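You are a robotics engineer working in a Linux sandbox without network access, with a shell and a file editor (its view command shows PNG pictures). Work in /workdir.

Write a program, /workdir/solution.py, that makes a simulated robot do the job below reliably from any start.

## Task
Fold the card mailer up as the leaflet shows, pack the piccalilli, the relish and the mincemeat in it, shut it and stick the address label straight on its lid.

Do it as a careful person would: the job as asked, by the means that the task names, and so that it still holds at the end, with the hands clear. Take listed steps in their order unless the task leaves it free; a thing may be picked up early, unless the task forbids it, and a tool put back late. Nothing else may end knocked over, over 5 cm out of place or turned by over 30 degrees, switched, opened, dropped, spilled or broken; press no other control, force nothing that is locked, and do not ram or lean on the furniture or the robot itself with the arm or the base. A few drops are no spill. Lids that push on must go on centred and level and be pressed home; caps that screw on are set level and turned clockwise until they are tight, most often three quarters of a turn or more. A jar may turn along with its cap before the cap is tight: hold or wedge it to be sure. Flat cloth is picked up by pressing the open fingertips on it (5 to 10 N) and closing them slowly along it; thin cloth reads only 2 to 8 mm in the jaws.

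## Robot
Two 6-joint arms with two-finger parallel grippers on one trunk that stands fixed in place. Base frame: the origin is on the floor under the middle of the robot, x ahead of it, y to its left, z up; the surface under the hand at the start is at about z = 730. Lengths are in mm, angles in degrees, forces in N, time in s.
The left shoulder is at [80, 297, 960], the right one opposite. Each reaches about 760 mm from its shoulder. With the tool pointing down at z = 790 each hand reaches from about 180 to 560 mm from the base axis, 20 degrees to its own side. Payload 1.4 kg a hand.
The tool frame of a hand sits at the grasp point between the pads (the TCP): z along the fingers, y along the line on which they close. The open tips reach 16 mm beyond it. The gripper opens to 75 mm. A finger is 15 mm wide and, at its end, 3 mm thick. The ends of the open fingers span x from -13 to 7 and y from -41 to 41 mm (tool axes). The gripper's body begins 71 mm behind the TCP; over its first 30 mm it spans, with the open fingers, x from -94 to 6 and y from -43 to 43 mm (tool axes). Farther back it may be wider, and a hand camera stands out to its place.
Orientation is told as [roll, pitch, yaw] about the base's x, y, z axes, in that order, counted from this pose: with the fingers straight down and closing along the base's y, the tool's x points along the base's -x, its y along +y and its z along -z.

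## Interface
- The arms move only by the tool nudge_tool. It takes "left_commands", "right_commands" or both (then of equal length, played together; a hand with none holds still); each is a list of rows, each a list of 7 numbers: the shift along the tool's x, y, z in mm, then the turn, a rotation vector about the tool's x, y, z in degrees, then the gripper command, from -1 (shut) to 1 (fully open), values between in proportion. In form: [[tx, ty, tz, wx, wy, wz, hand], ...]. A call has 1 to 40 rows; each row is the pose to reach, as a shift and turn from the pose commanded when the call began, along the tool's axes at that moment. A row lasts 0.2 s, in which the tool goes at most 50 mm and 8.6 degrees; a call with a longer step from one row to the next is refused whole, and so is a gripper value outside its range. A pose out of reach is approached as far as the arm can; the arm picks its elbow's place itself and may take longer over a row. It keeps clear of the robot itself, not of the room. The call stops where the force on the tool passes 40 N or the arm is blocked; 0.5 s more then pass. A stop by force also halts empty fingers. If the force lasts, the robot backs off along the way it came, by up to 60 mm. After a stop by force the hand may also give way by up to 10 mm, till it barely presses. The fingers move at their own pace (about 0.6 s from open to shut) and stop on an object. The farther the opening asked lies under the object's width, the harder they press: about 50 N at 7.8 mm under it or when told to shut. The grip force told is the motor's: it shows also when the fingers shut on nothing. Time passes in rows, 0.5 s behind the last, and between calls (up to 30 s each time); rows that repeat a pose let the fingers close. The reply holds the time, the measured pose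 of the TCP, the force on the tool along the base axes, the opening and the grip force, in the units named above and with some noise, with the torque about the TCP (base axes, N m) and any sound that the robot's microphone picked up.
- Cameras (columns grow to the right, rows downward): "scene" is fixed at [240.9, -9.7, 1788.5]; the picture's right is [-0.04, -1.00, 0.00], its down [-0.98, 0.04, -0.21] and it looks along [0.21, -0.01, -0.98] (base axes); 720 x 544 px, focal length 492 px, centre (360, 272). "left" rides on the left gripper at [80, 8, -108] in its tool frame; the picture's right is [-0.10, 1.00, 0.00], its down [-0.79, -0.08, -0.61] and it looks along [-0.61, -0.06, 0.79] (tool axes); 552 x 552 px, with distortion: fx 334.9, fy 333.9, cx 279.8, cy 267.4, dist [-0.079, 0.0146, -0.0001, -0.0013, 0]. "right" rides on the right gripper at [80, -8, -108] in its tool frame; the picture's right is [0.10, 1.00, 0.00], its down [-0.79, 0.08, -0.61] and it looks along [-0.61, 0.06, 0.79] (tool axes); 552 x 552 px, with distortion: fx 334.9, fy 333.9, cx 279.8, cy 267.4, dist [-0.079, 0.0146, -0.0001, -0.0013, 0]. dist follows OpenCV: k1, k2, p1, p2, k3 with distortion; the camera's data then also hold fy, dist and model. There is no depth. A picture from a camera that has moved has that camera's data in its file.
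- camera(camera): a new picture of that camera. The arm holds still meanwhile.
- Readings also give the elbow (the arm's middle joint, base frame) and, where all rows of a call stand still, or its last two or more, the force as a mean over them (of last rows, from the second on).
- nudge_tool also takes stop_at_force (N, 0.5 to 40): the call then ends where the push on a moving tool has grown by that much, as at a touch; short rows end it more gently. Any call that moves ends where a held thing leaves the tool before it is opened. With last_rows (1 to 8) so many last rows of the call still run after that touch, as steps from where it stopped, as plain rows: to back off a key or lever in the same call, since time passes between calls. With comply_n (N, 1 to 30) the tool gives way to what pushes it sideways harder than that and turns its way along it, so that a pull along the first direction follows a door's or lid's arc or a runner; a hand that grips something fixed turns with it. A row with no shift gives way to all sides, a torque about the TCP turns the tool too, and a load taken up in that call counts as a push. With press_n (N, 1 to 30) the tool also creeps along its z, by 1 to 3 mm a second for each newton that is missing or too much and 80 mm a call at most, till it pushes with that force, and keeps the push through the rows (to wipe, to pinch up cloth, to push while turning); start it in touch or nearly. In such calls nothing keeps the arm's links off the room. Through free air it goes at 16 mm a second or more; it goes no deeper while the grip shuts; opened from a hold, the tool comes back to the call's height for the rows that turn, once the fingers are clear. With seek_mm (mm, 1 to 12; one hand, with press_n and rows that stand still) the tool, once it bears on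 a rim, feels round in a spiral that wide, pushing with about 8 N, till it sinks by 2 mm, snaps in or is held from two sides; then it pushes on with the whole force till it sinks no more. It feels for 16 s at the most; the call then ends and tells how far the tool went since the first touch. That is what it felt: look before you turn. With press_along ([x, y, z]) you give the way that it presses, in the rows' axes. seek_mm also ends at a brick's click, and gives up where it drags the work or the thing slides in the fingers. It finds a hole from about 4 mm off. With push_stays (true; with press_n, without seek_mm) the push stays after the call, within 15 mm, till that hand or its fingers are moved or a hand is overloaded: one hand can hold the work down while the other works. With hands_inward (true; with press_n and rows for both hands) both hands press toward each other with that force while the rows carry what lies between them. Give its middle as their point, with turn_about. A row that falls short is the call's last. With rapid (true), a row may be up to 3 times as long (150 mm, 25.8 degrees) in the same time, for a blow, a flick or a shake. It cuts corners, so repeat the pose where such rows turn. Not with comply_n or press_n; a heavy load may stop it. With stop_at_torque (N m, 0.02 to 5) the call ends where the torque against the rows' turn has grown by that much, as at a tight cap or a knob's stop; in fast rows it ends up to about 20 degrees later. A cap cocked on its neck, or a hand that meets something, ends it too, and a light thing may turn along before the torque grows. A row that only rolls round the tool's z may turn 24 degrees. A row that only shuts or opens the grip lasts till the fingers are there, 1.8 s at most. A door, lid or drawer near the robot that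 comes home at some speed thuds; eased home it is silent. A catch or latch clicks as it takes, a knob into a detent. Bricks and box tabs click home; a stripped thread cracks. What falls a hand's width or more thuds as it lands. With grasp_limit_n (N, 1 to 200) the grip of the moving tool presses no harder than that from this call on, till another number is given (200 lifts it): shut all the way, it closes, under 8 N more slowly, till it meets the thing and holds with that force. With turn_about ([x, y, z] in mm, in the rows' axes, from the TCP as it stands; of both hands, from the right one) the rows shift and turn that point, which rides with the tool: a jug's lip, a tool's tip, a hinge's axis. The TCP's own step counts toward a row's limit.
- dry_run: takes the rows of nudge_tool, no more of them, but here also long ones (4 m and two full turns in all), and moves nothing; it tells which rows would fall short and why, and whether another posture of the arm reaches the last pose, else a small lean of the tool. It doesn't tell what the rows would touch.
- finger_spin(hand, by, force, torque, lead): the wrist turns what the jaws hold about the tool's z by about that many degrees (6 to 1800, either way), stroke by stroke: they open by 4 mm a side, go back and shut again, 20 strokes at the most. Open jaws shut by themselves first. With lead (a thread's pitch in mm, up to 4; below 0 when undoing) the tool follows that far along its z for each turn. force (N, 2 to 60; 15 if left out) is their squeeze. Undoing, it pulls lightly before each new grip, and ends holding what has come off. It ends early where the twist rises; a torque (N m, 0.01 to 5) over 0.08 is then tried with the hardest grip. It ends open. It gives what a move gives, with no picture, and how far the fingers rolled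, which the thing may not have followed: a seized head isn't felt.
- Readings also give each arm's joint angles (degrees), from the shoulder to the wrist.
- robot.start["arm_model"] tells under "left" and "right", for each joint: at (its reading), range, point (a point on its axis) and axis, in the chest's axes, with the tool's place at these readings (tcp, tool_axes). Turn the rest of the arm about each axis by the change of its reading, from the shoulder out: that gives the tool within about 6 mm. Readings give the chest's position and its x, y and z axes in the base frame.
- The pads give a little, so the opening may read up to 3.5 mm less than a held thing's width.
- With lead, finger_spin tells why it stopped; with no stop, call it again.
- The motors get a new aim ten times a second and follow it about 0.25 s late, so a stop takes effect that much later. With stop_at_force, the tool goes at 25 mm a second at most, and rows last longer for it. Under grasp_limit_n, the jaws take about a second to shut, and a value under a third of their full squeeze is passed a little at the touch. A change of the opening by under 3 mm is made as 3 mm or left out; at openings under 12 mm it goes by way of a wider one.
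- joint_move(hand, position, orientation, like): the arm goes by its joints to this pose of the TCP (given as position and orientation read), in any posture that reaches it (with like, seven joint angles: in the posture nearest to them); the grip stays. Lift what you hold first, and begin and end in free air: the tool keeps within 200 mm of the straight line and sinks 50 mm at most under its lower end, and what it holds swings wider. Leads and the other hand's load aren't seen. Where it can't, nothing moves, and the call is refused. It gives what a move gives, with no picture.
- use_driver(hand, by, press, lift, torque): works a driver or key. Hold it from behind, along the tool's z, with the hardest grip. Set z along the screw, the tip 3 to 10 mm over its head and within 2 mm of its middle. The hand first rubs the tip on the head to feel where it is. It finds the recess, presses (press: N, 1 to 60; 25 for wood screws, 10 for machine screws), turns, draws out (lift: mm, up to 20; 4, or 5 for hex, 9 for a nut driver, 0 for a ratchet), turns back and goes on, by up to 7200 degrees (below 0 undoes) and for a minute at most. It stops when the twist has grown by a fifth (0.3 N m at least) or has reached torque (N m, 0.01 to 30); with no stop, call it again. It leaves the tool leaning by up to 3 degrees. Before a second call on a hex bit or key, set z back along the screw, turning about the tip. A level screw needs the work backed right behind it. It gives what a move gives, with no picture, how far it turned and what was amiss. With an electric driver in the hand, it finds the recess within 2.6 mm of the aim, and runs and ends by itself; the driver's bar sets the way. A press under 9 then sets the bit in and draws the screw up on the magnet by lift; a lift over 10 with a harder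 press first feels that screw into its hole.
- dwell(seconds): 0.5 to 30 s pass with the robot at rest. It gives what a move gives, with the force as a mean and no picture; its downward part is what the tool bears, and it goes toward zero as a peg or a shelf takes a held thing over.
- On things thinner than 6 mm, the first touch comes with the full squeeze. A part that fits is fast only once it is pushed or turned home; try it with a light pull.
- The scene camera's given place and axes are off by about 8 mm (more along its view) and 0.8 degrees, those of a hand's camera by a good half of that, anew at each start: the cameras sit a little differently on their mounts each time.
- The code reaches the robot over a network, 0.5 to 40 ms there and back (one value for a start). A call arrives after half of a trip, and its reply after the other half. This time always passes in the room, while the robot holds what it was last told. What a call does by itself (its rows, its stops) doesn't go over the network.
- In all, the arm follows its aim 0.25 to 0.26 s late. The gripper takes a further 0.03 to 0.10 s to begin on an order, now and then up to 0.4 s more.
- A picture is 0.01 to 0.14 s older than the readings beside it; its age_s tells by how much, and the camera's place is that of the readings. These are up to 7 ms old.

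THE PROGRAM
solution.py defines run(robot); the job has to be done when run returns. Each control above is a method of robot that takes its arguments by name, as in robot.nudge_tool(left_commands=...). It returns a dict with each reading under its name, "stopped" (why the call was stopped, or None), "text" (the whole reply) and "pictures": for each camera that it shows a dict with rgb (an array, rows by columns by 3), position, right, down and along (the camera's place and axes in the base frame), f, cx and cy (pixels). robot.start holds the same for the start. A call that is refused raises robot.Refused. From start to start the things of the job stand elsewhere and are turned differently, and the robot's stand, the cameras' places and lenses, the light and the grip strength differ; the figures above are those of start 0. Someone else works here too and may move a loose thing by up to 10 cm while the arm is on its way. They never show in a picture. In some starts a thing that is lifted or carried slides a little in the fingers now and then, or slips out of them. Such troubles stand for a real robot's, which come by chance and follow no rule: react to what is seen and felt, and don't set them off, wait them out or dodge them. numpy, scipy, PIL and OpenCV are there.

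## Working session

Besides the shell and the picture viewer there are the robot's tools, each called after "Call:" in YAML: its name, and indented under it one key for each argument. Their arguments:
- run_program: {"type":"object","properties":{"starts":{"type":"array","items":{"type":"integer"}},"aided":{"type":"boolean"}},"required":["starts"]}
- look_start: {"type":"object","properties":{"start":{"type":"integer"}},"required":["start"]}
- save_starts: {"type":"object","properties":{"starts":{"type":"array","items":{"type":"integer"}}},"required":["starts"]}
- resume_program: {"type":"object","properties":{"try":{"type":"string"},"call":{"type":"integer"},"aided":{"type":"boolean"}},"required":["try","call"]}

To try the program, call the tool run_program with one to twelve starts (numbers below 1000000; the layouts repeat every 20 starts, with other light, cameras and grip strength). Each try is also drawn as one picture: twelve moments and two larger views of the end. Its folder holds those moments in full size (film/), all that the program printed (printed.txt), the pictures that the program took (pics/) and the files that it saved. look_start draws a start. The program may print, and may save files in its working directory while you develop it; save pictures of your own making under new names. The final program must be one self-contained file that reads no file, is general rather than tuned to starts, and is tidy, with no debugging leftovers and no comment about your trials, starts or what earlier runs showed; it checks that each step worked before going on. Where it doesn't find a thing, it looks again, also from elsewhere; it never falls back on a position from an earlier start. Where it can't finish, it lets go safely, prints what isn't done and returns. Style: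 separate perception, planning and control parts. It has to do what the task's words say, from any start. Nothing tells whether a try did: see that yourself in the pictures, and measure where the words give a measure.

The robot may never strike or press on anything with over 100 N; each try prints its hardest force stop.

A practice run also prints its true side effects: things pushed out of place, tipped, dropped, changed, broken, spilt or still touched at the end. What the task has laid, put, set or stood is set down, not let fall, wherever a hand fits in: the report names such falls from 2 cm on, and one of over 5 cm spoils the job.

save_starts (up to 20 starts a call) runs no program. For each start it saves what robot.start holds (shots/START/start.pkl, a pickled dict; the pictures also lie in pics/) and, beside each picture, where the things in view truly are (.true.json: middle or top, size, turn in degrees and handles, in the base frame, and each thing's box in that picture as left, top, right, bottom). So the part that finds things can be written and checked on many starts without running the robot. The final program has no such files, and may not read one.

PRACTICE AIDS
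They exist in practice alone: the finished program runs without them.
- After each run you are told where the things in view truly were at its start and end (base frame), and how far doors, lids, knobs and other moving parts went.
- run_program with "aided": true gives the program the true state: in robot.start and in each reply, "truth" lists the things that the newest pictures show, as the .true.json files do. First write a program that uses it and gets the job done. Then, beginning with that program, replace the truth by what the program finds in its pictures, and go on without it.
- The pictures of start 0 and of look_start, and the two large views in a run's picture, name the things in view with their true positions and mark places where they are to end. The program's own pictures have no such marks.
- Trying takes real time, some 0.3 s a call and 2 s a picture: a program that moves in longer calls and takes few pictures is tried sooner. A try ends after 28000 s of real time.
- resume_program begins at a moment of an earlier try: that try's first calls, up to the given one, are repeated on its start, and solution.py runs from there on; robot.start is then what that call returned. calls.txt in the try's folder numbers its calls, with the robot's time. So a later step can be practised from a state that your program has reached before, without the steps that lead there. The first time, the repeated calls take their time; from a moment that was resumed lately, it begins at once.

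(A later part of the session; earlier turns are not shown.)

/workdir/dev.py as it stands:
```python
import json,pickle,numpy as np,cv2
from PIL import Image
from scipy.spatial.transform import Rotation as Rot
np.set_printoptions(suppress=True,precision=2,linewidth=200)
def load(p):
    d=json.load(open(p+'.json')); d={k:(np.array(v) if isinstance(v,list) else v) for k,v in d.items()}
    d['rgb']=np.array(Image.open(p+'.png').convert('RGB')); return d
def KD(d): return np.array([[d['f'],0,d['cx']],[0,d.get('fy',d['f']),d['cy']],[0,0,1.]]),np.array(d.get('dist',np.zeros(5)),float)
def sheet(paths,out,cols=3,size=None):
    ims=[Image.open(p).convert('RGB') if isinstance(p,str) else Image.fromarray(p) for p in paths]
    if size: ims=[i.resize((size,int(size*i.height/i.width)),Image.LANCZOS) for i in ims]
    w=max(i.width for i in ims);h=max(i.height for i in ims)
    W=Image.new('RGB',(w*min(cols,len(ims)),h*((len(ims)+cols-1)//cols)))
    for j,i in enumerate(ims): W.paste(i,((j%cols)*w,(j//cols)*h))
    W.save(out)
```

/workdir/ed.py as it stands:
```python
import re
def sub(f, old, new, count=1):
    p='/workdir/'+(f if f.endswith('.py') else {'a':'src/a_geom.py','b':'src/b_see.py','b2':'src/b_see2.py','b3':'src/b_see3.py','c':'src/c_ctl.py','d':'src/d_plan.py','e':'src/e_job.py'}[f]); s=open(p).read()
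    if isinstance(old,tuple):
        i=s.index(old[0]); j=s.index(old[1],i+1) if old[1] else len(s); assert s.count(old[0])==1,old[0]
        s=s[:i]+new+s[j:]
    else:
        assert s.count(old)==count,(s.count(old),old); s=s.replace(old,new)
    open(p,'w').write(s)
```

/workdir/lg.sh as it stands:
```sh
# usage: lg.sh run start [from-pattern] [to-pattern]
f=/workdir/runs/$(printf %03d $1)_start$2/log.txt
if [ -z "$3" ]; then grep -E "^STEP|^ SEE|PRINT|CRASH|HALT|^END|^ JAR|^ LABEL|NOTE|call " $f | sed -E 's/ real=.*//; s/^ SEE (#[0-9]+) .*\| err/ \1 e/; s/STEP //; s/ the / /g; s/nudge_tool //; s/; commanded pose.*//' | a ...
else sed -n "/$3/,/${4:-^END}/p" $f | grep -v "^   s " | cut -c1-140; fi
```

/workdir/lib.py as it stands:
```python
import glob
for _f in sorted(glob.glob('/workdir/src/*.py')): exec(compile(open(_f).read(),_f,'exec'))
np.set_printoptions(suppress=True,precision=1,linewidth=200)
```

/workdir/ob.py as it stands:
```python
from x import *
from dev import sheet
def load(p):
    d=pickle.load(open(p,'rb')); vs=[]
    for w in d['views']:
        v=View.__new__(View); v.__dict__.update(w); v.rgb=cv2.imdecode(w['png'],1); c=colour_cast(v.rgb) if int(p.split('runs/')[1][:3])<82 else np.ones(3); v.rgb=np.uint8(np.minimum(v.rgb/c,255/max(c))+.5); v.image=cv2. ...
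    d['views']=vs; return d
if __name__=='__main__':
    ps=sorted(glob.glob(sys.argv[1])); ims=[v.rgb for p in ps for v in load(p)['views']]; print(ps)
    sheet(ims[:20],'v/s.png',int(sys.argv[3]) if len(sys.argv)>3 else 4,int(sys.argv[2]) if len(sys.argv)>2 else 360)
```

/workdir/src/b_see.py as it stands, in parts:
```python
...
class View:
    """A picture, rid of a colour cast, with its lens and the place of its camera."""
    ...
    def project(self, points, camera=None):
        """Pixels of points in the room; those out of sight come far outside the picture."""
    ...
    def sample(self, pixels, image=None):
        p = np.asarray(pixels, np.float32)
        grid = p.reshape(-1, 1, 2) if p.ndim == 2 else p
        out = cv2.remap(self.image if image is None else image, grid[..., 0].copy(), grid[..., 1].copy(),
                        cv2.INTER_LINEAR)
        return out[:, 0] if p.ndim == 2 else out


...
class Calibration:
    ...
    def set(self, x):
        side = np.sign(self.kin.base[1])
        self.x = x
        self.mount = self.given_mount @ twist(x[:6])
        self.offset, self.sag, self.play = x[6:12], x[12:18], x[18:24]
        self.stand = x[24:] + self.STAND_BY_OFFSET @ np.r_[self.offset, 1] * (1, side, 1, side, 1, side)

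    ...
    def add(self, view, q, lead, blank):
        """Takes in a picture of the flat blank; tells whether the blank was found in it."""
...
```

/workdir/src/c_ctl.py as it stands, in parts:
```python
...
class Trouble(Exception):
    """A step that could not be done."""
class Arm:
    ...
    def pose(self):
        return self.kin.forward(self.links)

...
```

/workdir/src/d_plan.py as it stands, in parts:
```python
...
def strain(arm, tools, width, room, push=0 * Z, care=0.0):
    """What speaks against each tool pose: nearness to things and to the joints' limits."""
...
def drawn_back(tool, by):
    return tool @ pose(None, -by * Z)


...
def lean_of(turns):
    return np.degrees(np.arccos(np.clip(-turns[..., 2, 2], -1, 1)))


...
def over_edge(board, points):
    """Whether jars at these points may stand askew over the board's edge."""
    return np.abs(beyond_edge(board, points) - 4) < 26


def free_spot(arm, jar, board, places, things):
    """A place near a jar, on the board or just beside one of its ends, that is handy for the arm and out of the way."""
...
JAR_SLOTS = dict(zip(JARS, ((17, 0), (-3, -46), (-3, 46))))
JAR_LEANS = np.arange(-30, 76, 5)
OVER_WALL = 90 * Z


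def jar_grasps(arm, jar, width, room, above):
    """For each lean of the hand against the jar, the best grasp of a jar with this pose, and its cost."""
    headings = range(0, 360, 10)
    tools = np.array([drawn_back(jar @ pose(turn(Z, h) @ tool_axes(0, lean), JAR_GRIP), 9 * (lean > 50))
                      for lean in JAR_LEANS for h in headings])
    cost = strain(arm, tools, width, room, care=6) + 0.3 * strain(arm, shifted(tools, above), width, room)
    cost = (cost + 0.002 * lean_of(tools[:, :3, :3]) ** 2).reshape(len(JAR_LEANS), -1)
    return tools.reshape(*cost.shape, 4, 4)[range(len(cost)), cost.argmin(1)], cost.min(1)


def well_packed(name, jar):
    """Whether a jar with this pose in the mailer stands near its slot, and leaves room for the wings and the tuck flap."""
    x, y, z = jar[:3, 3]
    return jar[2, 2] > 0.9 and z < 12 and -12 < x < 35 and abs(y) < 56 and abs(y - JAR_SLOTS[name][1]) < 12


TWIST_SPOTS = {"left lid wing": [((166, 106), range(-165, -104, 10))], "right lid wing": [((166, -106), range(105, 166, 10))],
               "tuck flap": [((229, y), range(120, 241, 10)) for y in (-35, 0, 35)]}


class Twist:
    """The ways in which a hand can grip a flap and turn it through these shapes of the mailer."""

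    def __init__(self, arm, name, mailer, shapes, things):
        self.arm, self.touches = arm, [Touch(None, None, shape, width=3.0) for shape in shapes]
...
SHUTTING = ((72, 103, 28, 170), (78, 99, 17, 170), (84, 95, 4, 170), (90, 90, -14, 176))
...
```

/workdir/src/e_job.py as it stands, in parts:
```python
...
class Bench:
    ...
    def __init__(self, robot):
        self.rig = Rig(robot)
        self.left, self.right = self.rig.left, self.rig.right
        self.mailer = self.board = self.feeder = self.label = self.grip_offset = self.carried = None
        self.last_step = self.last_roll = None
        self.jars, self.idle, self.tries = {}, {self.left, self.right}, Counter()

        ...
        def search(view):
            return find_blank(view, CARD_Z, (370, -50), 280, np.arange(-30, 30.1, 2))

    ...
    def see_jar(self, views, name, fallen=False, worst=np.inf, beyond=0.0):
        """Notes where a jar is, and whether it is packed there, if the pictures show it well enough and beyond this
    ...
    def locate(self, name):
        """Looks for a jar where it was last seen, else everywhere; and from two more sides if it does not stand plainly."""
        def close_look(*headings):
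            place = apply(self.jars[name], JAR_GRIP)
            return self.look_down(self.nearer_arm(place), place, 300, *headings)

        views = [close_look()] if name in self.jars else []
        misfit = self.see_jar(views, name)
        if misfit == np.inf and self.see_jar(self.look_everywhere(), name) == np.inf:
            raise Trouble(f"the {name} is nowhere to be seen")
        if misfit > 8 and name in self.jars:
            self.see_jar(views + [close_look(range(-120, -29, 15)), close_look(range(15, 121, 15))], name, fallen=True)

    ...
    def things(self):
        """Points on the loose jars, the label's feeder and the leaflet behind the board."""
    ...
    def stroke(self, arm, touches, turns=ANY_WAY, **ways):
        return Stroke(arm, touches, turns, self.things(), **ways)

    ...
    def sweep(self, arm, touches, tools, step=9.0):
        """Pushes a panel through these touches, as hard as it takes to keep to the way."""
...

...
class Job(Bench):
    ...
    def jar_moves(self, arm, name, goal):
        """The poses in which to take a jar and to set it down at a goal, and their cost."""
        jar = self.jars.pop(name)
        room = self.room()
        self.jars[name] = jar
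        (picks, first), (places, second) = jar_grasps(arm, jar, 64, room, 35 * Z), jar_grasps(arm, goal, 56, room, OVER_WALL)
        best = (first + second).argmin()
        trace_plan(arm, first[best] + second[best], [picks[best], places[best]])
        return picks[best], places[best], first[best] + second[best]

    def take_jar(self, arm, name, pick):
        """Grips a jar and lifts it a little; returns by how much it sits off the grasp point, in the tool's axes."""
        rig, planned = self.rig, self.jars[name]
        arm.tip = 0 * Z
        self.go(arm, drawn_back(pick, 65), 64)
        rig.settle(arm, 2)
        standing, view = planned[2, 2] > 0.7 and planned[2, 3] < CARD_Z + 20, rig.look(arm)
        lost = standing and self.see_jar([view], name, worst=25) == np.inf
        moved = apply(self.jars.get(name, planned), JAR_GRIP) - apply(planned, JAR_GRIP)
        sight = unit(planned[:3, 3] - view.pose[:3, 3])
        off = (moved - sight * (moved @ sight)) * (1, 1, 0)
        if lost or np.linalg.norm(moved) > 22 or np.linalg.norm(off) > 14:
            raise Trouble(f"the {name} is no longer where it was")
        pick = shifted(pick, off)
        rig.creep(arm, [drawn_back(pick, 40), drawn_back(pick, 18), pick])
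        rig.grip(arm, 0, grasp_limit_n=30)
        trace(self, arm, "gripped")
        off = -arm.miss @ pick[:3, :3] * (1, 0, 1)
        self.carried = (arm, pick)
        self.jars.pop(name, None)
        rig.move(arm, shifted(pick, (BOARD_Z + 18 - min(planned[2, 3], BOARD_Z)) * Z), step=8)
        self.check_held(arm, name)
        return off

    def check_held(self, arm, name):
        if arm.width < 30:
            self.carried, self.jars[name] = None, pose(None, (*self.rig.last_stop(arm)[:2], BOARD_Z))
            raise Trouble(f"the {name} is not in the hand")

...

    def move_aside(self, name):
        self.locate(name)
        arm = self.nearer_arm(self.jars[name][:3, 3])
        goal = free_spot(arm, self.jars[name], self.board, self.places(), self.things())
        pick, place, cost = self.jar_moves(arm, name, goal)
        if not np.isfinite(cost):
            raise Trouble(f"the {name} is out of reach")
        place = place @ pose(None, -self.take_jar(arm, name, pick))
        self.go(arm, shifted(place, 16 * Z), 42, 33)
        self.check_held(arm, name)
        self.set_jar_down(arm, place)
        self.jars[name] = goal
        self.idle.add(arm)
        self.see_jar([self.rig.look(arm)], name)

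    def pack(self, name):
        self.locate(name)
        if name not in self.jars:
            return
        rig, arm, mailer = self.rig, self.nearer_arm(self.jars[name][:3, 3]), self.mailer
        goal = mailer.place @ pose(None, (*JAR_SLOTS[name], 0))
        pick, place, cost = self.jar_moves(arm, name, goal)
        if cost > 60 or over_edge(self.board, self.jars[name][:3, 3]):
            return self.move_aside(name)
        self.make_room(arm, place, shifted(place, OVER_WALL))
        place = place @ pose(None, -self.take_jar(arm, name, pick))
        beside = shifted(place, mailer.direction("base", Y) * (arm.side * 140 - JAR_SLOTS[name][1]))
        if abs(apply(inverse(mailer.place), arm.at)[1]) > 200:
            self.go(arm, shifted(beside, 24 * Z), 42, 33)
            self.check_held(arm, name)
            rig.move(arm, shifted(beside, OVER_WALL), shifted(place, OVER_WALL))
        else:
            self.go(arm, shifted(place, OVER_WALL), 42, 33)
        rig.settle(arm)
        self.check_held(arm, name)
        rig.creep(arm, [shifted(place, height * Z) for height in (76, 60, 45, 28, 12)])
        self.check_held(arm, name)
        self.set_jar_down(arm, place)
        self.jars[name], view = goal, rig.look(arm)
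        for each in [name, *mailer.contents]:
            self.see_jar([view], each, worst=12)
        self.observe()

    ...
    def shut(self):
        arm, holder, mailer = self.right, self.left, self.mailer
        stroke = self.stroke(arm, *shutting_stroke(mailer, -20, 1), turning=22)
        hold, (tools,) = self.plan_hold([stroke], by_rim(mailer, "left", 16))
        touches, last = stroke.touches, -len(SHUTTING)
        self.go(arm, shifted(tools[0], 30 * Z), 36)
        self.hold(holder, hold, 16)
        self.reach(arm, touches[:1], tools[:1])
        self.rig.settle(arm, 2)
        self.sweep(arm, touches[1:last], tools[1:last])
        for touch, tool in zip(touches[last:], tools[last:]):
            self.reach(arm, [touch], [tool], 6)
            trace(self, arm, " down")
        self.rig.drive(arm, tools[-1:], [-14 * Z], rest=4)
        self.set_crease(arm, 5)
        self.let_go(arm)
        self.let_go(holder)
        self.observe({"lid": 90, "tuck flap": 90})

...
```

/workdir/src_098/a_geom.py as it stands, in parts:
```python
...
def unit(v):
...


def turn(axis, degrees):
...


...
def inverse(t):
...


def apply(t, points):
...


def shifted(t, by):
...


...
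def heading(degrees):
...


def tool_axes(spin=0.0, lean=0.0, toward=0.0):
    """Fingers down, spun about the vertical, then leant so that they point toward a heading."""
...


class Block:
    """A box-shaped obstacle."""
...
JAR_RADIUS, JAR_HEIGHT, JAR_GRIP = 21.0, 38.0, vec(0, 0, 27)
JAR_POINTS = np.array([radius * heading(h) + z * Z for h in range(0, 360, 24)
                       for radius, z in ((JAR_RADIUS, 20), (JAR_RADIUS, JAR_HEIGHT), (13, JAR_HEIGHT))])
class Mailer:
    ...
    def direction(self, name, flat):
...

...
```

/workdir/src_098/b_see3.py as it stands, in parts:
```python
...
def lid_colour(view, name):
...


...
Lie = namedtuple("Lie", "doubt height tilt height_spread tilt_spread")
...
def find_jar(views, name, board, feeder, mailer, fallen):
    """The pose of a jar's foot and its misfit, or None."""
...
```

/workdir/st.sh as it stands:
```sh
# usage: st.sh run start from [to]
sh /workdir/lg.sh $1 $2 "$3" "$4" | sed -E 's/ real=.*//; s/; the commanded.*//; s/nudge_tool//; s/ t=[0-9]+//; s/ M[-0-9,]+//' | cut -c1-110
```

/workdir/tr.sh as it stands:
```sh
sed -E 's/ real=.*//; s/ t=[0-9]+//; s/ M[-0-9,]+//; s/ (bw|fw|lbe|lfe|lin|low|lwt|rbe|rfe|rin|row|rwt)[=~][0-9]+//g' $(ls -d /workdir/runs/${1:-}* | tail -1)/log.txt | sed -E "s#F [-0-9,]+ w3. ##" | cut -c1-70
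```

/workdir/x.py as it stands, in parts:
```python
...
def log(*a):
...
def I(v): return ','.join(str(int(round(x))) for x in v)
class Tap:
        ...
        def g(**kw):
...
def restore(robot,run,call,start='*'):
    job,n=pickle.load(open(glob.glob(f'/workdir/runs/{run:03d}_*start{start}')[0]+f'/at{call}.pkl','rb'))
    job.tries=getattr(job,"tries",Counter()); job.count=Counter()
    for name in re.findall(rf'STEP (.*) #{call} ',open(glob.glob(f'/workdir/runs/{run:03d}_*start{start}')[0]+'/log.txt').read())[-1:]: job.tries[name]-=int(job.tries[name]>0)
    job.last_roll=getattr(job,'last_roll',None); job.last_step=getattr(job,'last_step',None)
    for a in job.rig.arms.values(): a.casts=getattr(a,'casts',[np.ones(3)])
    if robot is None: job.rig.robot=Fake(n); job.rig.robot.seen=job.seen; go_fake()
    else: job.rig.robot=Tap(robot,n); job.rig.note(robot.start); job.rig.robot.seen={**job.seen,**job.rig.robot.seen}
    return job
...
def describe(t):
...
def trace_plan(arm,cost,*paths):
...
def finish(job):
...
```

```bash
cd /workdir && cat src/b_see3.py; ls runs/102_start305/*.pkl | tr '\n' ' ' | sed 's#runs/102_start305/##g' | grep -o "jar0[34][0-9]*.pkl" | tr '\n' ' '; cat mont.py
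```

```text
# ----------------------------------------------------------------------
# Seeing the board, the jars and the label
# ----------------------------------------------------------------------

def patches(mask, least, bridge=1):
    """The convex outlines of a mask's larger patches; gaps of so many pixels do not part them."""
    mask = cv2.morphologyEx(np.uint8(mask), cv2.MORPH_OPEN, np.ones((3, 3)))
    mask = cv2.morphologyEx(mask, cv2.MORPH_CLOSE, np.ones((bridge, bridge)))
    outlines, _ = cv2.findContours(mask, cv2.RETR_EXTERNAL, cv2.CHAIN_APPROX_SIMPLE)
    return [cv2.convexHull(outline)[:, 0] for outline in outlines if cv2.contourArea(outline) > least]


def rectangle(points):
    """The middle and heading of the rectangle round points on a level, and its sides, the shorter first."""
    (x, y), sides, angle = cv2.minAreaRect(np.float32(points[:, :2]))
    angle += 90 * (sides[0] > sides[1])
    return flat_pose(x, y, (angle + 90) % 180 - 90, points[0, 2]), np.sort(sides)


def find_board(views, blank):
    """The green board under the blank."""
    points = np.vstack([view.on_level(patch, BOARD_Z) for view in views for patch in patches(is_green(view.image), 6000)]
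                       + [apply(blank, lift(BLANK, -THICK))])
    frame, (a, b) = rectangle(points[np.linalg.norm(points - blank[:3, 3], axis=1) < 700])
    return Block(frame, (-a / 2, a / 2), (-b / 2, b / 2), (TABLE_Z - BOARD_Z, 0))


def lid_colour(view, name):
    r, g, b = np.moveaxis(np.log(view.image + 10), -1, 0)
    return {"piccalilli": (2.5 * g - b - 1.5 * r > 0.5) & (r > g - 0.06), "relish": (r - 2 * g + b > 0.33) & (r - g > 0.45),
            "mincemeat": (b - r > 0.45) & (b - g > 0.3)}[name]


def jar_patches(view, name, board, feeder):
    """Patches that may be this jar, each joined with its neighbours: how much of a jar each would be, where it would
    stand, and its outline."""
    found, parts = [], patches(lid_colour(view, name), 40, 7)
    for part in parts:
        ray = view.on_level(part, BOARD_Z + 28).mean(0) - view.pose[:3, 3]
        radius = JAR_RADIUS * view.f[0] / np.linalg.norm(ray)
        near = [other for other in parts if np.linalg.norm(other.mean(0) - part.mean(0)) < 1.6 * radius]
        patch = cv2.convexHull(np.vstack(near))[:, 0]
        place, share = view.on_level(patch, BOARD_Z + 28).mean(0), cv2.contourArea(patch) / (np.pi * radius ** 2)
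        clear = board.distance(place) < 170 and not (feeder and feeder.distance(place) < 30)
        if 0.15 < share < 6 and ray @ view.pose[:3, 2] > 0 and clear:
            found.append((min(share, 1 / share + 0.3), place, patch))
    return found


def fit_jar(outlines, middle, tilt, spread):
    """The pose of the middle of a jar whose lid lies within the coloured outlines, where nothing grey hides it, as they
    lie within the jar; and the misfit."""
    ways = np.array([heading(h)[:2] for h in range(0, 360, 12)]).T
    rings = np.array([JAR_RADIUS * heading(h) + z * Z for z in (19, 11, -19) for h in range(0, 360, 10)])

    def placed(x):
        return pose(from_rotvec((*(tilt + x[3:]), 0)), middle + x[:3])

    def hidden(view, x):
        lid = view.project(apply(placed(x), rings[:72]))
        pixels = lid[(lid @ ways).argmax(0)] - 2 * ways.T
        colours = view.sample(pixels)
        return np.ptp(colours, axis=1) <= 0.27 * colours.max(1)

    def misfit(x, unseen):
        parts = [x / spread]
        for (view, patch), unsure in zip(outlines, unseen):
            seen, reach = (patch @ ways).max(0), view.project(apply(placed(x), rings)) @ ways
            off = seen - np.clip(seen, np.where(unsure, -np.inf, reach[:72].max(0)), reach.max(0))
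            parts.append(np.sign(off) * np.sqrt(2 * np.log1p(off ** 2 / 8)))
        return np.concatenate(parts)

    fit = least_squares(misfit, np.zeros(5), args=([False] * len(outlines),), max_nfev=15)
    fit = least_squares(misfit, fit.x, args=([hidden(view, fit.x) for view, _ in outlines],), max_nfev=10)
    return placed(fit.x), fit.cost / len(outlines)


Lie = namedtuple("Lie", "doubt height tilt height_spread tilt_spread")


def jar_lies(point, board, mailer, fallen):
    """The ways in which a jar may rest near a point: on the level, askew over the board's edge, or fallen."""
    x, y, _ = apply(inverse(board.frame), point)
    beyond = np.abs([x, y]) - board.half[:2]
    inside = PANELS["base"].covers(apply(inverse(mailer.place), [point]))[0]
    level = CARD_Z if inside else BOARD_Z if beyond.max() < 8 else TABLE_Z
    lies = [Lie(0, level + 19, (0, 0), 1.2, 0.5), Lie(6, level + 19, (0, 0), 2, 12)]
    if -15 < beyond.max() < 35:
        outward = board.frame[:3, beyond.argmax()] * np.sign((x, y)[beyond.argmax()])
        lies.append(Lie(1, TABLE_Z + 25, 20 * np.cross(Z, outward)[:2], 1.2, 2))
    if fallen:
        lies += [Lie(12, level + 70, (0, 0), 6, 12)] + [Lie(12, level + 21, 90 * heading(h)[:2], 2, 20) for h in range(0, 360, 45)]
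    return lies


def find_jar(views, name, board, feeder, mailer, fallen):
    """The pose of a jar's foot and its misfit, or None."""
    found = [(*max(each, key=lambda f: f[0]), view) for view in views for each in [jar_patches(view, name, board, feeder)] if each]
    if not found:
        return None, np.inf
    most, place, *_ = max(found, key=lambda f: f[0])
    outlines = [(view, patch) for share, spot, patch, view in found if share > 0.6 * most and np.linalg.norm(spot - place) < 90]
    place = fit_jar(outlines, place - 9 * Z, (0, 0), vec(99, 99, 2, 0.5, 0.5))[0][:3, 3]
    best, least = None, np.inf
    for doubt, height, tilt, up, tip in jar_lies(place, board, mailer, fallen):
        if doubt < least:
            jar, misfit = fit_jar(outlines, vec(*place[:2], height), tilt, vec(99, 99, up, tip, tip))
            if misfit + doubt < least:
                best, least = jar @ pose(None, -JAR_HEIGHT / 2 * Z), misfit + doubt
    return best if best[2, 2] < 0.7 else pose(None, apply(best, JAR_GRIP) - JAR_GRIP), least + 30 * max(0.7 - most, 0)


LABEL = mirrored([(-31, 42.5), (31, 42.5)])


def fit_label(view, guess):
    """The level pose near a guess that lays the label's outline on white edges, and the share of it that has such edges."""
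    flat, direction = along_outline(LABEL, 3.0)
    points, outward, x = lift(flat), np.cross(Z, lift(direction)), np.zeros(6)
    spread = vec(20, 20, 0.3, 0.05, 0.05, 20)
    for reach in (7, 4, 2):
        steps = np.arange(-reach - 1.5, reach + 1.6, 0.25)
        lines = view.project(apply(guess @ twist(x), points[:, None] + steps[:, None] * outward[:, None]))
        white = view.sample(lines).min(2)
        drop = (white[:, :-12] - white[:, 12:]) * (white[:, :-12] > 0.8 * np.percentile(white, 95))
        drop = np.minimum(drop, white[:, :-12] - np.maximum.accumulate(white[:, :11:-1], 1)[:, ::-1] + 15)
        good = (drop.max(1) > 25) & view.inside(lines).all(1)
        pixels, along = lines[good, drop.argmax(1)[good] + 6], direction[good]
        along = np.subtract(*view.project(apply(guess @ twist(x), [points[good] + lift(along), points[good]])))
        normals = along[:, ::-1] * (1, -1) / np.linalg.norm(along, axis=1, keepdims=True)

        def misfit(x):
            return np.r_[np.sum((view.project(apply(guess @ twist(x), points[good])) - pixels) * normals, 1), x / spread]

        fit = least_squares(misfit, x, loss="soft_l1", f_scale=reach / 6)
        x = fit.x
    return guess @ twist(x), np.sum(np.abs(fit.fun[:-6]) < 1) / len(points)


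def white_share(view, label, mailer):
    """The share of a label with this pose that looks white beside the mailer's lid."""
    colours = view.sample(view.project(apply(label, lift(np.mgrid[-10:30:4, -38:40:4].reshape(2, -1).T))))
    card = np.median(view.sample(view.project(apply(mailer.frames["lid"], PANELS["lid"].cloud))), 0)
    return np.mean(colours.min(1) > 0.75 * np.maximum(colours.max(1), card.max()))


def find_label(views, z):
    """The pose of the label where it lies level at about this height, or None."""
    found = []
    for view in views:
        white = view.image.min(2)
        for share in (0.85, 0.72, 0.55):
            for patch in patches((white > share * white.max()) & (white > 0.75 * view.image.max(2)), 400, 5):
                guess, sides = rectangle(view.on_level(patch, z))
                if np.all(np.abs(sides / np.ptp(LABEL, axis=0) - 1) < 0.25):
                    label, seen = fit_label(view, guess)
                    found += [(seen / np.linalg.norm((label - view.pose)[:3, 3]), label)] * int(seen > 0.6)
    return max(found, key=lambda f: f[0])[1] if found else None
jar0341.pkl jar0347.pkl jar0364.pkl jar0370.pkl jar0373.pkl jar0392.pkl jar0395.pkl jar0414.pkl jar0421.pkl jar0423.pkl jar0426.pkl jar0445.pkl import sys,cv2,numpy as np,glob
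d=glob.glob('/workdir/runs/'+sys.argv[1]+'*')[0]
ims=[]
for n in sys.argv[2:]:
    f=(glob.glob(f'{d}/pics/{n}*.png')+glob.glob(f'{d}/film/{n}*.png'))[0]
    im=cv2.imread(f); im=cv2.resize(im,(int(im.shape[1]*400/im.shape[0]),400))[:,:400]; cv2.putText(im,n,(5,20),0,.7,(0,255,255),2); ims.append(im)
while len(ims)%3: ims.append(np.zeros_like(ims[0]))
cv2.imwrite('/workdir/v/m.png',np.vstack([np.hstack(ims[i:i+3]) for i in range(0,len(ims),3)]))
```

```bash
cd /workdir && cat fj.py | head -40; cat >> x.py <<'E'
def kept(path):
    d=pickle.load(open(path,'rb')); out=[]
    for v in d['views']:
        w=View.__new__(View); w.__dict__.update({k:u for k,u in v.items() if k!='png'}); w.rgb=cv2.imdecode(v['png'],1); out.append(w)
    d['views']=out; return d
E
sed -n 1,75p src/b_see.py
```

```text
from ob import *
def tj(d,n): return apply(d['D'],vec(*d['seen'][n]['centre'])-19*Z)
E=[]
for r in sorted(glob.glob(sys.argv[1])):
    out=[]
    for p in sorted(glob.glob(r+'/jar*')):
        d=load(p); n=d['args'][0]
        if d['board'] is None: continue
        f=Block(d['label'],(-8,113),(-60,58),(-75,0)); j,m=find_jar(d['views'],n,d['board'],f,d['mailer'],False)
        e=np.full(3,99) if j is None else j[:3,3]-tj(d,n); E.append(np.abs(e).max())
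        if np.abs(e).max()>4.4 or m>9: out.append(f'{p[-8:-4]}{n[0]}:{I(e)}({m:.0f})')
    print(r[5:],' '.join(out))
print(len(E),np.percentile(E,[50,90,100]))


# ======================================================================
# Perception
# ======================================================================

class View:
    """A picture, rid of a colour cast, with its lens and the place of its camera."""

    def __init__(self, data, cast=(1, 1, 1)):
        self.rgb = np.uint8(np.minimum(np.asarray(data["rgb"]) / cast, 255 / max(cast)) + 0.5)
        self.f = vec(data["f"], data.get("fy", data["f"]))
        self.centre = vec(data["cx"], data["cy"]) - 0.5
        self.dist = np.array(data.get("dist", np.zeros(5)), float)
        axes = np.array([data["right"], data["down"], data["along"]], float).T
        self.given = pose(Rotation.from_matrix(axes).as_matrix(), data["position"])
        self.pose = self.given
        self.image = cv2.GaussianBlur(self.rgb.astype(np.float32), (0, 0), 0.7)

    def project(self, points, camera=None):
        """Pixels of points in the room; those out of sight come far outside the picture."""
        p = apply(inverse(self.pose if camera is None else camera), points)
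        depth = np.maximum(p[..., 2], 1e-3)
        x, y = p[..., 0] / depth, p[..., 1] / depth
        r2 = np.minimum(x * x + y * y, 4.0)
        k1, k2, p1, p2, k3 = self.dist
        gain = 1 + r2 * (k1 + r2 * (k2 + r2 * k3))
        u = x * gain + 2 * p1 * x * y + p2 * (r2 + 2 * x * x)
        v = y * gain + p1 * (r2 + 2 * y * y) + 2 * p2 * x * y
        pixels = np.stack([u, v], -1) * self.f + self.centre
        return np.where((p[..., 2:] > 15) & (r2[..., None] < 4), pixels, -1e4)

    def rays(self, pixels):
        lens = np.array([[self.f[0], 0, self.centre[0]], [0, self.f[1], self.centre[1]], [0, 0, 1]])
        flat = cv2.undistortPoints(np.asarray(pixels, float).reshape(-1, 1, 2), lens, self.dist)[:, 0]
        return np.c_[flat, np.ones(len(flat))] @ self.pose[:3, :3].T

    def on_level(self, pixels, z):
        rays = self.rays(pixels)
        return self.pose[:3, 3] + rays * ((z - self.pose[2, 3]) / rays[:, 2:])

    def ground(self, z):
        """For each pixel, the point on a level that it shows; far away if it looks above it."""
        h, w = self.rgb.shape[:2]
        grid = np.mgrid[1.5:h:4, 1.5:w:4][::-1]
        rays = cv2.resize(self.rays(grid.reshape(2, -1).T).reshape(*grid.shape[1:], 3), (w, h))
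        return self.pose[:3, 3] + rays * ((z - self.pose[2, 3]) / np.minimum(rays[..., 2:], -1e-3))

    def inside(self, pixels, margin=2):
        h, w = self.rgb.shape[:2]
        return np.all((pixels >= margin) & (pixels <= vec(w - 1, h - 1) - margin), -1)

    def sample(self, pixels, image=None):
        p = np.asarray(pixels, np.float32)
        grid = p.reshape(-1, 1, 2) if p.ndim == 2 else p
        out = cv2.remap(self.image if image is None else image, grid[..., 0].copy(), grid[..., 1].copy(),
                        cv2.INTER_LINEAR)
        return out[:, 0] if p.ndim == 2 else out


def colour_cast(rgb):
    """The cast of a picture from a hand, by the grey gripper that fills its lower part."""
    grey = (np.median(np.asarray(rgb)[400:520, 170:380], (0, 1)) / (1.03, 1, 0.97) + 1) ** 0.7
    return grey / grey.mean()


def is_green(rgb):
    r, g, b = np.moveaxis(rgb + 4.0, -1, 0)
    return (g > 1.12 * r) & (g > 1.0 * b) & (g > 22)


def is_card(rgb):
    r, g, b = np.moveaxis(rgb + 4.0, -1, 0)
    return (r > 0.97 * g) & (r < 1.5 * g) & (g > 1.07 * b) & (g < 2.0 * b) & (r > 100)
```

```bash
cd /workdir && head -n -5 x.py > x2.py && mv x2.py x.py && tail -2 x.py | cut -c1-80; cat > t.py <<'E'
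from ob import *
ims=[]
for p in ('0370','0392','0395','0414','0421','0445'):
    d=load(f'runs/102_start305/jar{p}.pkl'); v=d['views'][0]; c=apply(d['D'],vec(*d['seen']['relish']['centre']))
    u,w=v.project(c[None])[0].astype(int); r=int(45*v.f[0]/np.linalg.norm(c-v.pose[:3,3]))
    crop=lambda im: cv2.resize(cv2.getRectSubPix(im,(2*r,2*r),(float(u),float(w))),(200,200),interpolation=cv2.INTER_CUBIC)
    ims.append(np.vstack([crop(v.rgb),crop(np.uint8(lid_colour(v,'relish')[...,None]*np.ones(3)*255))]))
    f=Block(d['label'],(-8,113),(-60,58),(-75,0))
    for fallen in (False,True):
        j,m=find_jar([v],'relish',d['board'],f,d['mailer'],fallen); print(p,fallen,j[:3,2].round(1),round(m,1),end=' | ')
    print(d['seen']['relish']['tilt'])
cv2.imwrite('v/m.png',np.hstack(ims)[...,::-1])
n=0
for p in sorted(glob.glob('runs/*/log.txt')):
    L=[l for l in open(p) if ' JAR' in l and re.search(r'tilt (\d+)',l) and int(re.search(r'tilt (\d+)',l)[1])>45]
    if L: print(p[5:-8],[l.split()[1]+l.split()[2]+('L' if 'LYING' in l else '')+' t'+l.split()[-1] for l in L][:8])
E
OMP_NUM_THREADS=1 python t.py; grep -l "not in the hand" runs/*/printed.txt | xargs grep -h "not in the hand" | sort | uniq -c
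```

```text
        T=tools[i:i+1]; b=a.kin.forearm(T)
        print('  ',describe(tools[i]),'slack',round(sl[i]),q[i].round(0),'fing',
0370 False [0. 0. 1.] 0.2 | 0370 True [0. 0. 1.] 0.2 | 0
0392 False [0. 0. 1.] 3.5 | 0392 True [0. 0. 1.] 3.5 | 90
0395 False [0. 0. 1.] 8.1 | 0395 True [0. 0. 1.] 8.1 | 90
0414 False [0. 0. 1.] 13.0 | 0414 True [-1.   0.  -0.1] 12.1 | 90
0421 False [0. 0. 1.] 1.2 | 0421 True [0. 0. 1.] 1.2 | 90
0445 False [0. 0. 1.] 7.1 | 0445 True [0. 0. 1.] 7.1 | 90
102_start305 ['#392reli t90', '#395reli t90', '#414reli t90', '#421reli t90', '#445reli t90']
      2 Could not move the piccalilli aside: the piccalilli is not in the hand.
      3 Could not move the relish aside: the relish is not in the hand.
      2 Could not pack the mincemeat: the mincemeat is not in the hand.
      1 Could not pack the piccalilli: the piccalilli is not in the hand.
      2 Could not pack the relish: the relish is not in the hand.
      1 Could not stick the label on: the label is not in the hand.
```

View /workdir/v/m.png

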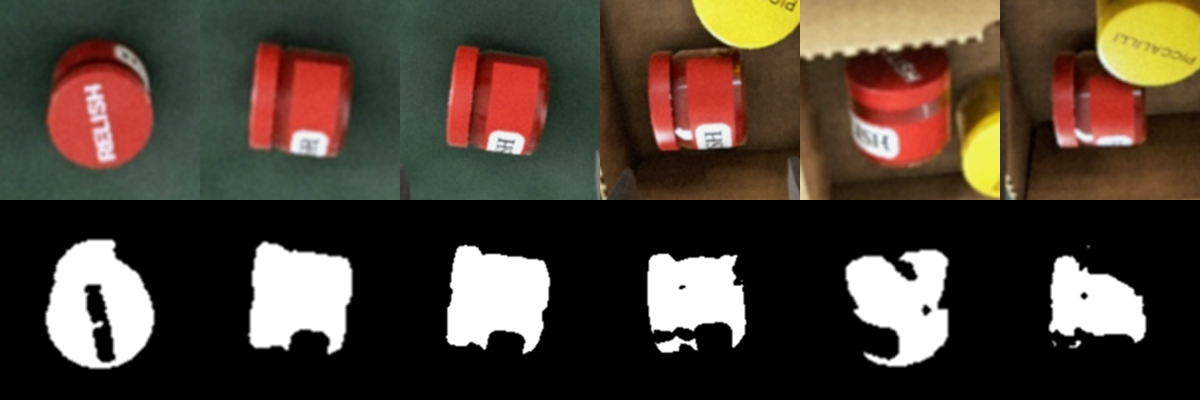

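```bash
cd /workdir && cat > t.py <<'E'
from ed import sub
sub('b3','''        lies += [Lie(12, level + 70, (0, 0), 6, 12)] + [Lie(12, level + 21, 90 * heading(h)[:2], 2, 20) for h in range(0, 360, 45)]
    return lies
''','''        lies.append(Lie(12, level + 70, (0, 0), 6, 12))
        lies += [Lie(1.5, level + 21, 90 * heading(h)[:2], 2, 20) for h in range(0, 360, 45)]
    return lies


def lid_showing(views, name, jar):
    """How brightly the lid's colour shows where the lid would be, if the jar's middle had this pose."""
    around = np.array([heading(h) for h in range(0, 360, 15)])
    points = apply(jar, np.vstack([JAR_RADIUS * around + 16.5 * Z, 16 * around + 19 * Z]))
    normals = np.vstack([around, 0 * around + Z]) @ jar[:3, :3].T
    shown = []
    for view in views:
        facing = normals @ unit(view.pose[:3, 3] - jar[:3, 3]) > 0.4
        shown += list(view.sample(view.project(points[facing]), view.image.max(2) * lid_colour(view, name)))
    return np.mean(shown)
''')
sub('b3',('''                best, least = jar @ pose(None, -JAR_HEIGHT''','''

LABEL = '''),'''                best, least = jar, misfit + doubt
    if best[2, 2] > 0.7:
        best = pose(None, apply(best, JAR_GRIP - JAR_HEIGHT / 2 * Z) - JAR_GRIP)
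    else:
        best = max((best, best @ pose(turn(X, 180))), key=partial(lid_showing, views, name)) @ pose(None, -JAR_HEIGHT / 2 * Z)
    return best, least + 30 * max(0.7 - most, 0)
''')
sub('e','''self.jars, self.idle, self.tries = {}, {self.left, self.right}, Counter()''','''self.jars, self.dropped, self.idle, self.tries = {}, set(), {self.left, self.right}, Counter()''')
sub('e','''        if misfit > 8 and name in self.jars:''','''        if misfit > 5 and name in self.jars or name in self.dropped & set(self.jars):''')
sub('e','''            raise Trouble(f"the {name} is not in the hand")''','''            self.dropped.add(name)
            raise Trouble(f"the {name} is not in the hand")''')
sub('x.py',"job.last_roll=getattr","job.dropped=getattr(job,'dropped',{'relish'}); job.last_roll=getattr")
sub('e','''        self.sweep(arm, touches[1:last], tools[1:last])
''','''        for touch, tool in zip(touches[1:last], tools[1:last]):
            self.sweep(arm, [touch], [shifted(tool, across * np.clip((arm.at - touch.point) @ across, -8, 8))])
''')
sub('e','touches, last = stroke.touches, -len(SHUTTING)','touches, last, across = stroke.touches, -len(SHUTTING), mailer.direction("base", Y)')
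E
python t.py; cat > t2.py <<'E'
from ob import *
for p in ('0370','0392','0395','0414','0421','0445'):
    d=load(f'runs/102_start305/jar{p}.pkl'); f=Block(d['label'],(-8,113),(-60,58),(-75,0))
    j,m=find_jar(d['views'],'relish',d['board'],f,d['mailer'],True); print(p,j[:3,2].round(1),round(m,1),[round(lid_showing(d['views'],'relish',j@pose(turn(X,a),19*Z))) for a in (0,180)])
out=[]
for p in sorted(glob.glob('runs/102_*/jar*'))[::2]:
    d=load(p); n=d['args'][0]
    if d['board'] is None or len(d['views'])==4 or d['seen'][n]['tilt']>45: continue
    f=Block(d['label'],(-8,113),(-60,58),(-75,0)); (j,m),(k,u)=(find_jar(d['views'],n,d['board'],f,d['mailer'],b) for b in (False,True))
    if j is not None: out.append(f"{n[0]}{m:.0f}"+('*%d'%len(d['views']))*(len(d['views'])>1)+(f'L{u:.0f}' if k[2,2]<.7 else ''))
print(*out)
E
OMP_NUM_THREADS=1 python t2.py
```

```text
0370 [0. 0. 1.] 0.2 [179, 3]
0392 [-0.2 -1.  -0.1] 2.0 [201, 120]
0395 [-0.2 -1.  -0.1] 2.3 [210, 110]
0414 [-1.   0.  -0.1] 1.6 [168, 73]
0421 [0. 0. 1.] 1.2 [133, 0]
0445 [-0.2 -0.8  0.6] 3.9 [71, 0]
p1 r0 p2 m0 p1 p3 r0 m0 p1 p0 p0 p1 r0 m0 p1 p1 p1 r0 m0 m0 p1 p2 p5 r0 r0 p1 p3 r0 m3L2 m2L2 m0 p3 p3L3 p2 p0 r0 p3 m0 r2 r0 p2 p2 r0 m3L2 m4L3 m0 p1 p0 p2 r0 p0 p1 r0 m0 p1 p1 p2 r0 m2L2 m2 p1 r0 p3 m1 p1 r0 p2 m2 m0 m0 p4 r0 r1 p0 r0 p2 m0
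```

```bash
cd /workdir && sed -i 's/Lie(1.5, level + 21/Lie(2.5, level + 21/' src/b_see3.py && cat > solution.py <<'E'
import sys; sys.path.insert(0,'/workdir')
from x import *
def run(robot):
    HALT.update({'open the lid again','stick the label on',('shut the lid',2),('*',5)})
    job=restore(robot,102,390,305); job.dropped={'relish','mincemeat'}; finish(job)
E
```

```text
(no output)
```

Call:
resume_program:
  try: "102_start305"
  call: 390
  aided: true

```text
start 305: the program ran to its end; ended at 997 s after 60 calls; force stops 0; side effects: none; picture: runs/106_start305/film.png
truly, at the start (base frame, mm): card mailer middle [295.0, -37.0, 740.0], turned -91.0 degrees; piccalilli middle [271.0, 256.0, 758.0], turned -127.0 degrees; card mailer inside top [299.0, -37.0, 742.0], turned -91.0 degrees; relish middle [266.0, 326.0, 758.0], turned -175.0 degrees; mincemeat middle [476.0, 251.0, 758.0], turned -76.0 degrees; address label middle [407.0, -373.0, 814.0], turned -91.0 degrees; card mailer left inner wall middle [297.0, 139.0, 740.0], turned to -0.0 degrees (shut 90.0, open 0.0); card mailer left wall top middle [297.0, 110.0, 740.0], turned to -0.0 degrees (shut 90.0, open 0.0); card mailer front wall middle [217.0, -36.0, 740.0], turned to 0.0 degrees (shut 90.0, open 0.0); card mailer left back ear middle [373.0, 72.0, 740.0], turned to 0.0 degrees (shut 90.0, open 0.0); card mailer left outer wall middle [296.0, 81.0, 740.0], turned to 0.0 degrees (shut 90.0, open 0.0); card mailer right front ear middle [217.0, -146.0, 740.0], turned to -0.0 degrees (shut 90.0, open 0.0); card mailer right outer wall middle [293.0, -154.0, 740.0], turned to 0.0 degrees (shut 90.0, open 0.0); card mailer back wall middle [373.0, -38.0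, 740.0], turned to -0.0 degrees (shut 90.0, open 0.0); parcel project board middle [362.0, -38.0, 734.0], turned -91.0 degrees; card mailer left lid wing middle [451.0, 60.0, 740.0], turned to 0.0 degrees (shut 90.0, open 0.0)
truly, at the end (base frame, mm): card mailer middle [367.0, 1.0, 740.0], turned -90.0 degrees; piccalilli middle [382.0, 5.0, 761.0], turned 154.0 degrees; card mailer inside top [371.0, 1.0, 742.0], turned -90.0 degrees; relish middle [313.0, 244.0, 760.0], turned 167.0 degrees; mincemeat middle [476.0, 251.0, 758.0], turned -76.0 degrees; address label middle [407.0, -373.0, 814.0], turned -91.0 degrees; card mailer left lid wing middle [439.0, 100.0, 840.0], turned to 0.2 degrees (shut 90.0, open 0.0); card mailer right lid wing middle [439.0, -97.0, 840.0], turned to -1.1 degrees (shut 90.0, open 0.0); card mailer tuck flap middle [467.0, 1.0, 906.0], turned to -1.4 degrees (shut 90.0, open 0.0); card mailer left wall top middle [367.0, 89.0, 793.0], turned to 90.6 degrees (shut 90.0, open 0.0); card mailer right wall top middle [367.0, -86.0, 794.0], turned to 90.0 degrees (shut 90.0, open 0.0); card mailer lid middle [438.0, 1.0, 839.0], turned to -22.5 degrees (shut 90.0, open 0.0); card mailer left outer wall middle [367.0, 92.0, 767.0], turned to 89.5 degrees (shut 90.0, open 0.0); card mailer right outer wall middle [367.0, -90.0, 767.0], turned to 89.5 degrees (shut 90.0, open 0.0); card mailer left inner wall middle [367.0, 85.0, 768.0], turned to 88.6 degrees (shut 90.0, open 0.0); card mailer right inner wall middle [367.0, -83.0, 768.0], turned to 89.2 degrees (shut 90.0, open 0.0)
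truly, parts that move: card mailer left inner wall turns from 90 (shut) to 0 (open) degrees: -0 at the start, -0 to 109.7 on the way, 88.6 at the end; card mailer left wall top turns from 90 (shut) to 0 (open) degrees: -0 at the start, -0.2 to 99.2 on the way, 90.6 at the end; card mailer front wall turns from 90 (shut) to 0 (open) degrees: 0 at the start, 0 to 136.5 on the way, 89.4 at the end; card mailer left back ear turns from 90 (shut) to 0 (open) degrees: 0 at the start, -20.6 to 160.2 on the way, 89.4 at the end; card mailer left outer wall turns from 90 (shut) to 0 (open) degrees: 0 at the start, -1.5 to 90.5 on the way, 89.5 at the end; card mailer right front ear turns from 90 (shut) to 0 (open) degrees: -0 at the start, -3.9 to 158.9 on the way, 89.4 at the end; card mailer right outer wall turns from 90 (shut) to 0 (open) degrees: 0 at the start, 0 to 90.5 on the way, 89.5 at the end; card mailer back wall turns from 90 (shut) to 0 (open) degrees: -0 at the start, -0 to 152.7 on the way, 89.4 at the end
Could not pack the relish: the relish is out of reach.
Could not pack the relish: the relish is out of reach.
Could not pack the relish: the relish is out of reach.
Could not pack the relish: the relish is out of reach.
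```

```bash
cd /workdir; sh st.sh 106 305 STEP "STEP fold the left wing"; sh tr.sh | sed -n '/STEP shut/,$p'
```

```text
STEP pack the relish #390
 JAR #392 reli 315,240,739  fit 4 err -1,-1,-2 tilt 90
 JAR #396 reli 319,260,761 LYING fit 4 err 4,18,20 tilt 90
   plan l 448 |-95/42/52 -10/55/-10
 JAR #398 reli 315,239,739  fit 4 err -1,-2,-2 tilt 90
 JAR #402 reli 330,237,764 LYING fit 4 err 15,-4,23 tilt 90
   plan l inf |158/129/-12 70/30/-110
PRINT Could not pack the relish: the relish is out of reach.
 SEE #405 y-90 t0 lin=89 low=90 lwt=91 lid=-22 rin=89 row=90 rwt=90 | err -2,0,0 
STEP pack the relish #405
 JAR #407 reli 315,240,739  fit 3 err -1,-1,-2 tilt 90
 JAR #411 reli 318,260,761 LYING fit 4 err 3,19,20 tilt 90
   plan l 449 |-95/43/53 -10/55/-10
 JAR #413 reli 315,238,739  fit 4 err 0,-3,-2 tilt 90
 JAR #417 reli 318,259,763 LYING fit 4 err 3,18,22 tilt 90
   plan l inf |33/93/111 70/30/-110
PRINT Could not pack the relish: the relish is out of reach.
 SEE #420 y-90 t0 fw=89 lfe=89 lin=89 low=90 lwt=91 lid=-22 rin=89 row=90 rwt=90 | err -2,0,0 
STEP pack the relish #420
 JAR #422 reli 314,240,739  fit 4 err -1,-1,-2 tilt 90
 JAR #426 reli 319,260,761 LYING fit 3 err 3,18,20 tilt 90
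   plan l inf |30/89/109 -150/30/30
 JAR #428 reli 315,238,739  fit 4 err -1,-3,-2 tilt 90
 JAR #432 reli 319,259,761 LYING fit 4 err 3,18,20 tilt 90
   plan l inf |30/88/109 70/30/-110
PRINT Could not pack the relish: the relish is out of reach.
 SEE #435 y-90 t0 lin=89 low=90 lwt=91 lid=-22 rin=89 row=90 rwt=90 | err -2,0,0 
STEP pack the relish #435
 JAR #437 reli 315,240,739  fit 4 err 0,-1,-2 tilt 90
 JAR #441 reli 320,260,759 LYING fit 4 err 4,19,18 tilt 90
   plan l 378 |-99/37/59 -10/55/-10
 JAR #443 reli 314,238,739  fit 4 err -1,-3,-2 tilt 90
 JAR #447 reli 319,259,760 LYING fit 4 err 3,18,19 tilt 90
   plan l inf |30/87/108 70/30/-110
PRINT Could not pack the relish: the relish is out of reach.
 SEE #450 y-90 t0 lin=89 low=90 lwt=91 lid=-22 rin=89 row=90 rwt=90 | err -2,0,0 
STEP pack the relish #450
HALT
END #450
```

```bash
cd /workdir && cat > t.py <<'E'
from ed import sub
sub('d',('JAR_LEANS = ','def well_packed('),'''OVER_WALL = 90 * Z


def jar_grasps(arm, jar, leans, width, room, above):
    """For each lean of the hand against the jar, the best grasp of a jar with this pose, and its cost."""
    tools = np.array([drawn_back(jar @ pose(turn(Z, h) @ tool_axes(0, lean), JAR_GRIP), 6 * (max(leans) > 50))
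                      for lean in leans for h in range(0, 360, 10)])
    cost = strain(arm, tools, width, room, care=6) + 0.3 * strain(arm, shifted(tools, above), width, room)
    cost = (cost + 0.002 * lean_of(tools[:, :3, :3]) ** 2).reshape(len(leans), -1)
    return tools.reshape(*cost.shape, 4, 4)[range(len(cost)), cost.argmin(1)], cost.min(1)


def jar_transfer(arm, jar, goal, room):
    """The poses in which to take a jar and to set it down at a goal, and their cost. A fallen jar is set down on the
    rim of its foot, so far toward upright that it comes to stand."""
    fallen = jar[2, 2] < 0.7
    leans = np.arange(-90, 91, 5) if fallen else np.arange(-30, 51, 5)
    picks, first = jar_grasps(arm, jar, leans, 64, room, 35 * Z)
    places, second = jar_grasps(arm, goal, leans, 56, room, OVER_WALL)
    askew = np.abs(leans[:, None] - leans)
    cost = first[:, None] + second + np.where(askew <= 50 * fallen, 0.05 * askew ** 2, np.inf)
    i, j = np.unravel_index(cost.argmin(), cost.shape)
    higher = heading(askew[i, j]) @ (JAR_GRIP[2], JAR_RADIUS, 0) - JAR_GRIP[2]
    return picks[i], shifted(places[j], higher * Z), cost[i, j]


''')
sub('e',('''        """The poses in which to take a jar and to set''','''    def take_jar('''),'''        jar = self.jars.pop(name)
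        room = self.room()
        self.jars[name] = jar
        pick, place, cost = jar_transfer(arm, jar, goal, room)
        trace_plan(arm, cost, [pick, place])
        return pick, place, cost

''')
sub('e','''    def move_aside(self, name):
        self.locate(name)
''','''    def move_aside(self, name):
        self.locate(name)
        self.stand_elsewhere(name)

    def stand_elsewhere(self, name):
''')
sub('e','''        if cost > 60 or over_edge(self.board, self.jars[name][:3, 3]):
            return self.move_aside(name)''','''        if cost > 60 or self.jars[name][2, 2] < 0.7 or over_edge(self.board, self.jars[name][:3, 3]):
            return self.stand_elsewhere(name)''')
sub('e','''        if misfit > 5 and name in self.jars or name in self.dropped & set(self.jars):
            self.see_jar(views + [close_look(range(-120, -29, 15)), close_look(range(15, 121, 15))], name, fallen=True)''',
'''        if name in self.jars and (misfit > 5 or name in self.dropped):
            views += [close_look(range(-120, -29, 15)), close_look(range(15, 121, 15))]
            self.see_jar(views, name, fallen=self.tries[self.last_step] < 8)''')
E
python t.py; cat > t2.py <<'E'
from x import *
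job=restore(None,102,390,305); a=job.left; job.jars.pop('relish'); room=job.room()
for p in ((315,240),(500,330),(250,330)):
  for h in range(0,360,60):
    j=pose(turn(Z,h)@turn(Y,90),(*p,760)); g=free_spot(a,j,job.board,job.places(),np.vstack([job.things(),apply(j,JAR_POINTS)]))
    t=time.time(); pick,place,c=jar_transfer(a,j,g,room)
    print(p,h,I(g[:3,3]),describe(pick),describe(place),round(c),'askew',round(math.degrees(math.acos((place@inverse(pick)@j)[2,2]))),round(time.time()-t,1))
E
OMP_NUM_THREADS=1 python t2.py
```

```text
(315, 240) 0 342,337,739 -0/25/180 80/50/80 26 askew 15 0.3Traceback (most recent call last):
  File "/workdir/t2.py", line 7, in <module>
    print(p,h,I(g[:3,3]),describe(pick),describe(place),round(c),'askew',round(math.degrees(math.acos((place@inverse(pick)@j)[2,2]))),round(time.time()-t,1))
                                                                                            ~~~~~~~~~^^^^^^^^^^^^^^^^^^^^^^^^^^^^^^
ValueError: math domain error
```

```bash
cd /workdir && sed -i 's/acos((place@inverse(pick)@j)\[2,2\])/acos(.9999*(place@inverse(pick)@j)[2,2])/' t2.py; OMP_NUM_THREADS=1 python t2.py
```

```text
(315, 240) 0 342,337,739 -0/25/180 80/50/80 26 askew 15 0.3
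(315, 240) 60 372,317,739 60/40/-120 70/50/70 9 askew 1 0.3
(315, 240) 120 382,317,739 120/40/-60 70/50/70 24 askew 1 0.3
(315, 240) 180 342,317,739 -0/10/0 90/45/-90 77 askew 35 0.3
(315, 240) 240 342,317,739 60/45/60 80/40/-100 9 askew 5 0.3
(315, 240) 300 342,317,739 -60/10/120 80/50/80 54 askew 30 0.3
(500, 330) 0 442,336,739 0/0/0 50/50/50 85 askew 40 0.3
(500, 330) 60 422,326,739 58/22/-94 50/50/50 41 askew 20 0.3
(500, 330) 120 402,316,739 -60/45/-60 90/40/-90 9 askew 5 0.3
(500, 330) 180 402,326,739 -0/45/-0 90/40/-90 9 askew 5 0.3
(500, 330) 240 402,346,739 60/40/60 100/40/-80 11 askew 10 0.3
(500, 330) 300 432,346,739 -60/11/-177 50/50/50 75 askew 35 0.3
(250, 330) 0 342,337,739 -0/40/180 80/50/80 9 askew 1 0.3
(250, 330) 60 352,327,739 60/40/-120 80/50/80 9 askew 1 0.3
(250, 330) 120 342,327,739 -57/31/-77 90/45/-90 46 askew 15 0.3
(250, 330) 180 342,327,739 -0/0/0 90/45/-90 141 askew 45 0.3
(250, 330) 240 342,327,739 59/14/105 90/45/-90 88 askew 35 0.4
(250, 330) 300 352,337,739 -60/40/120 80/50/80 9 askew 1 0.3
```

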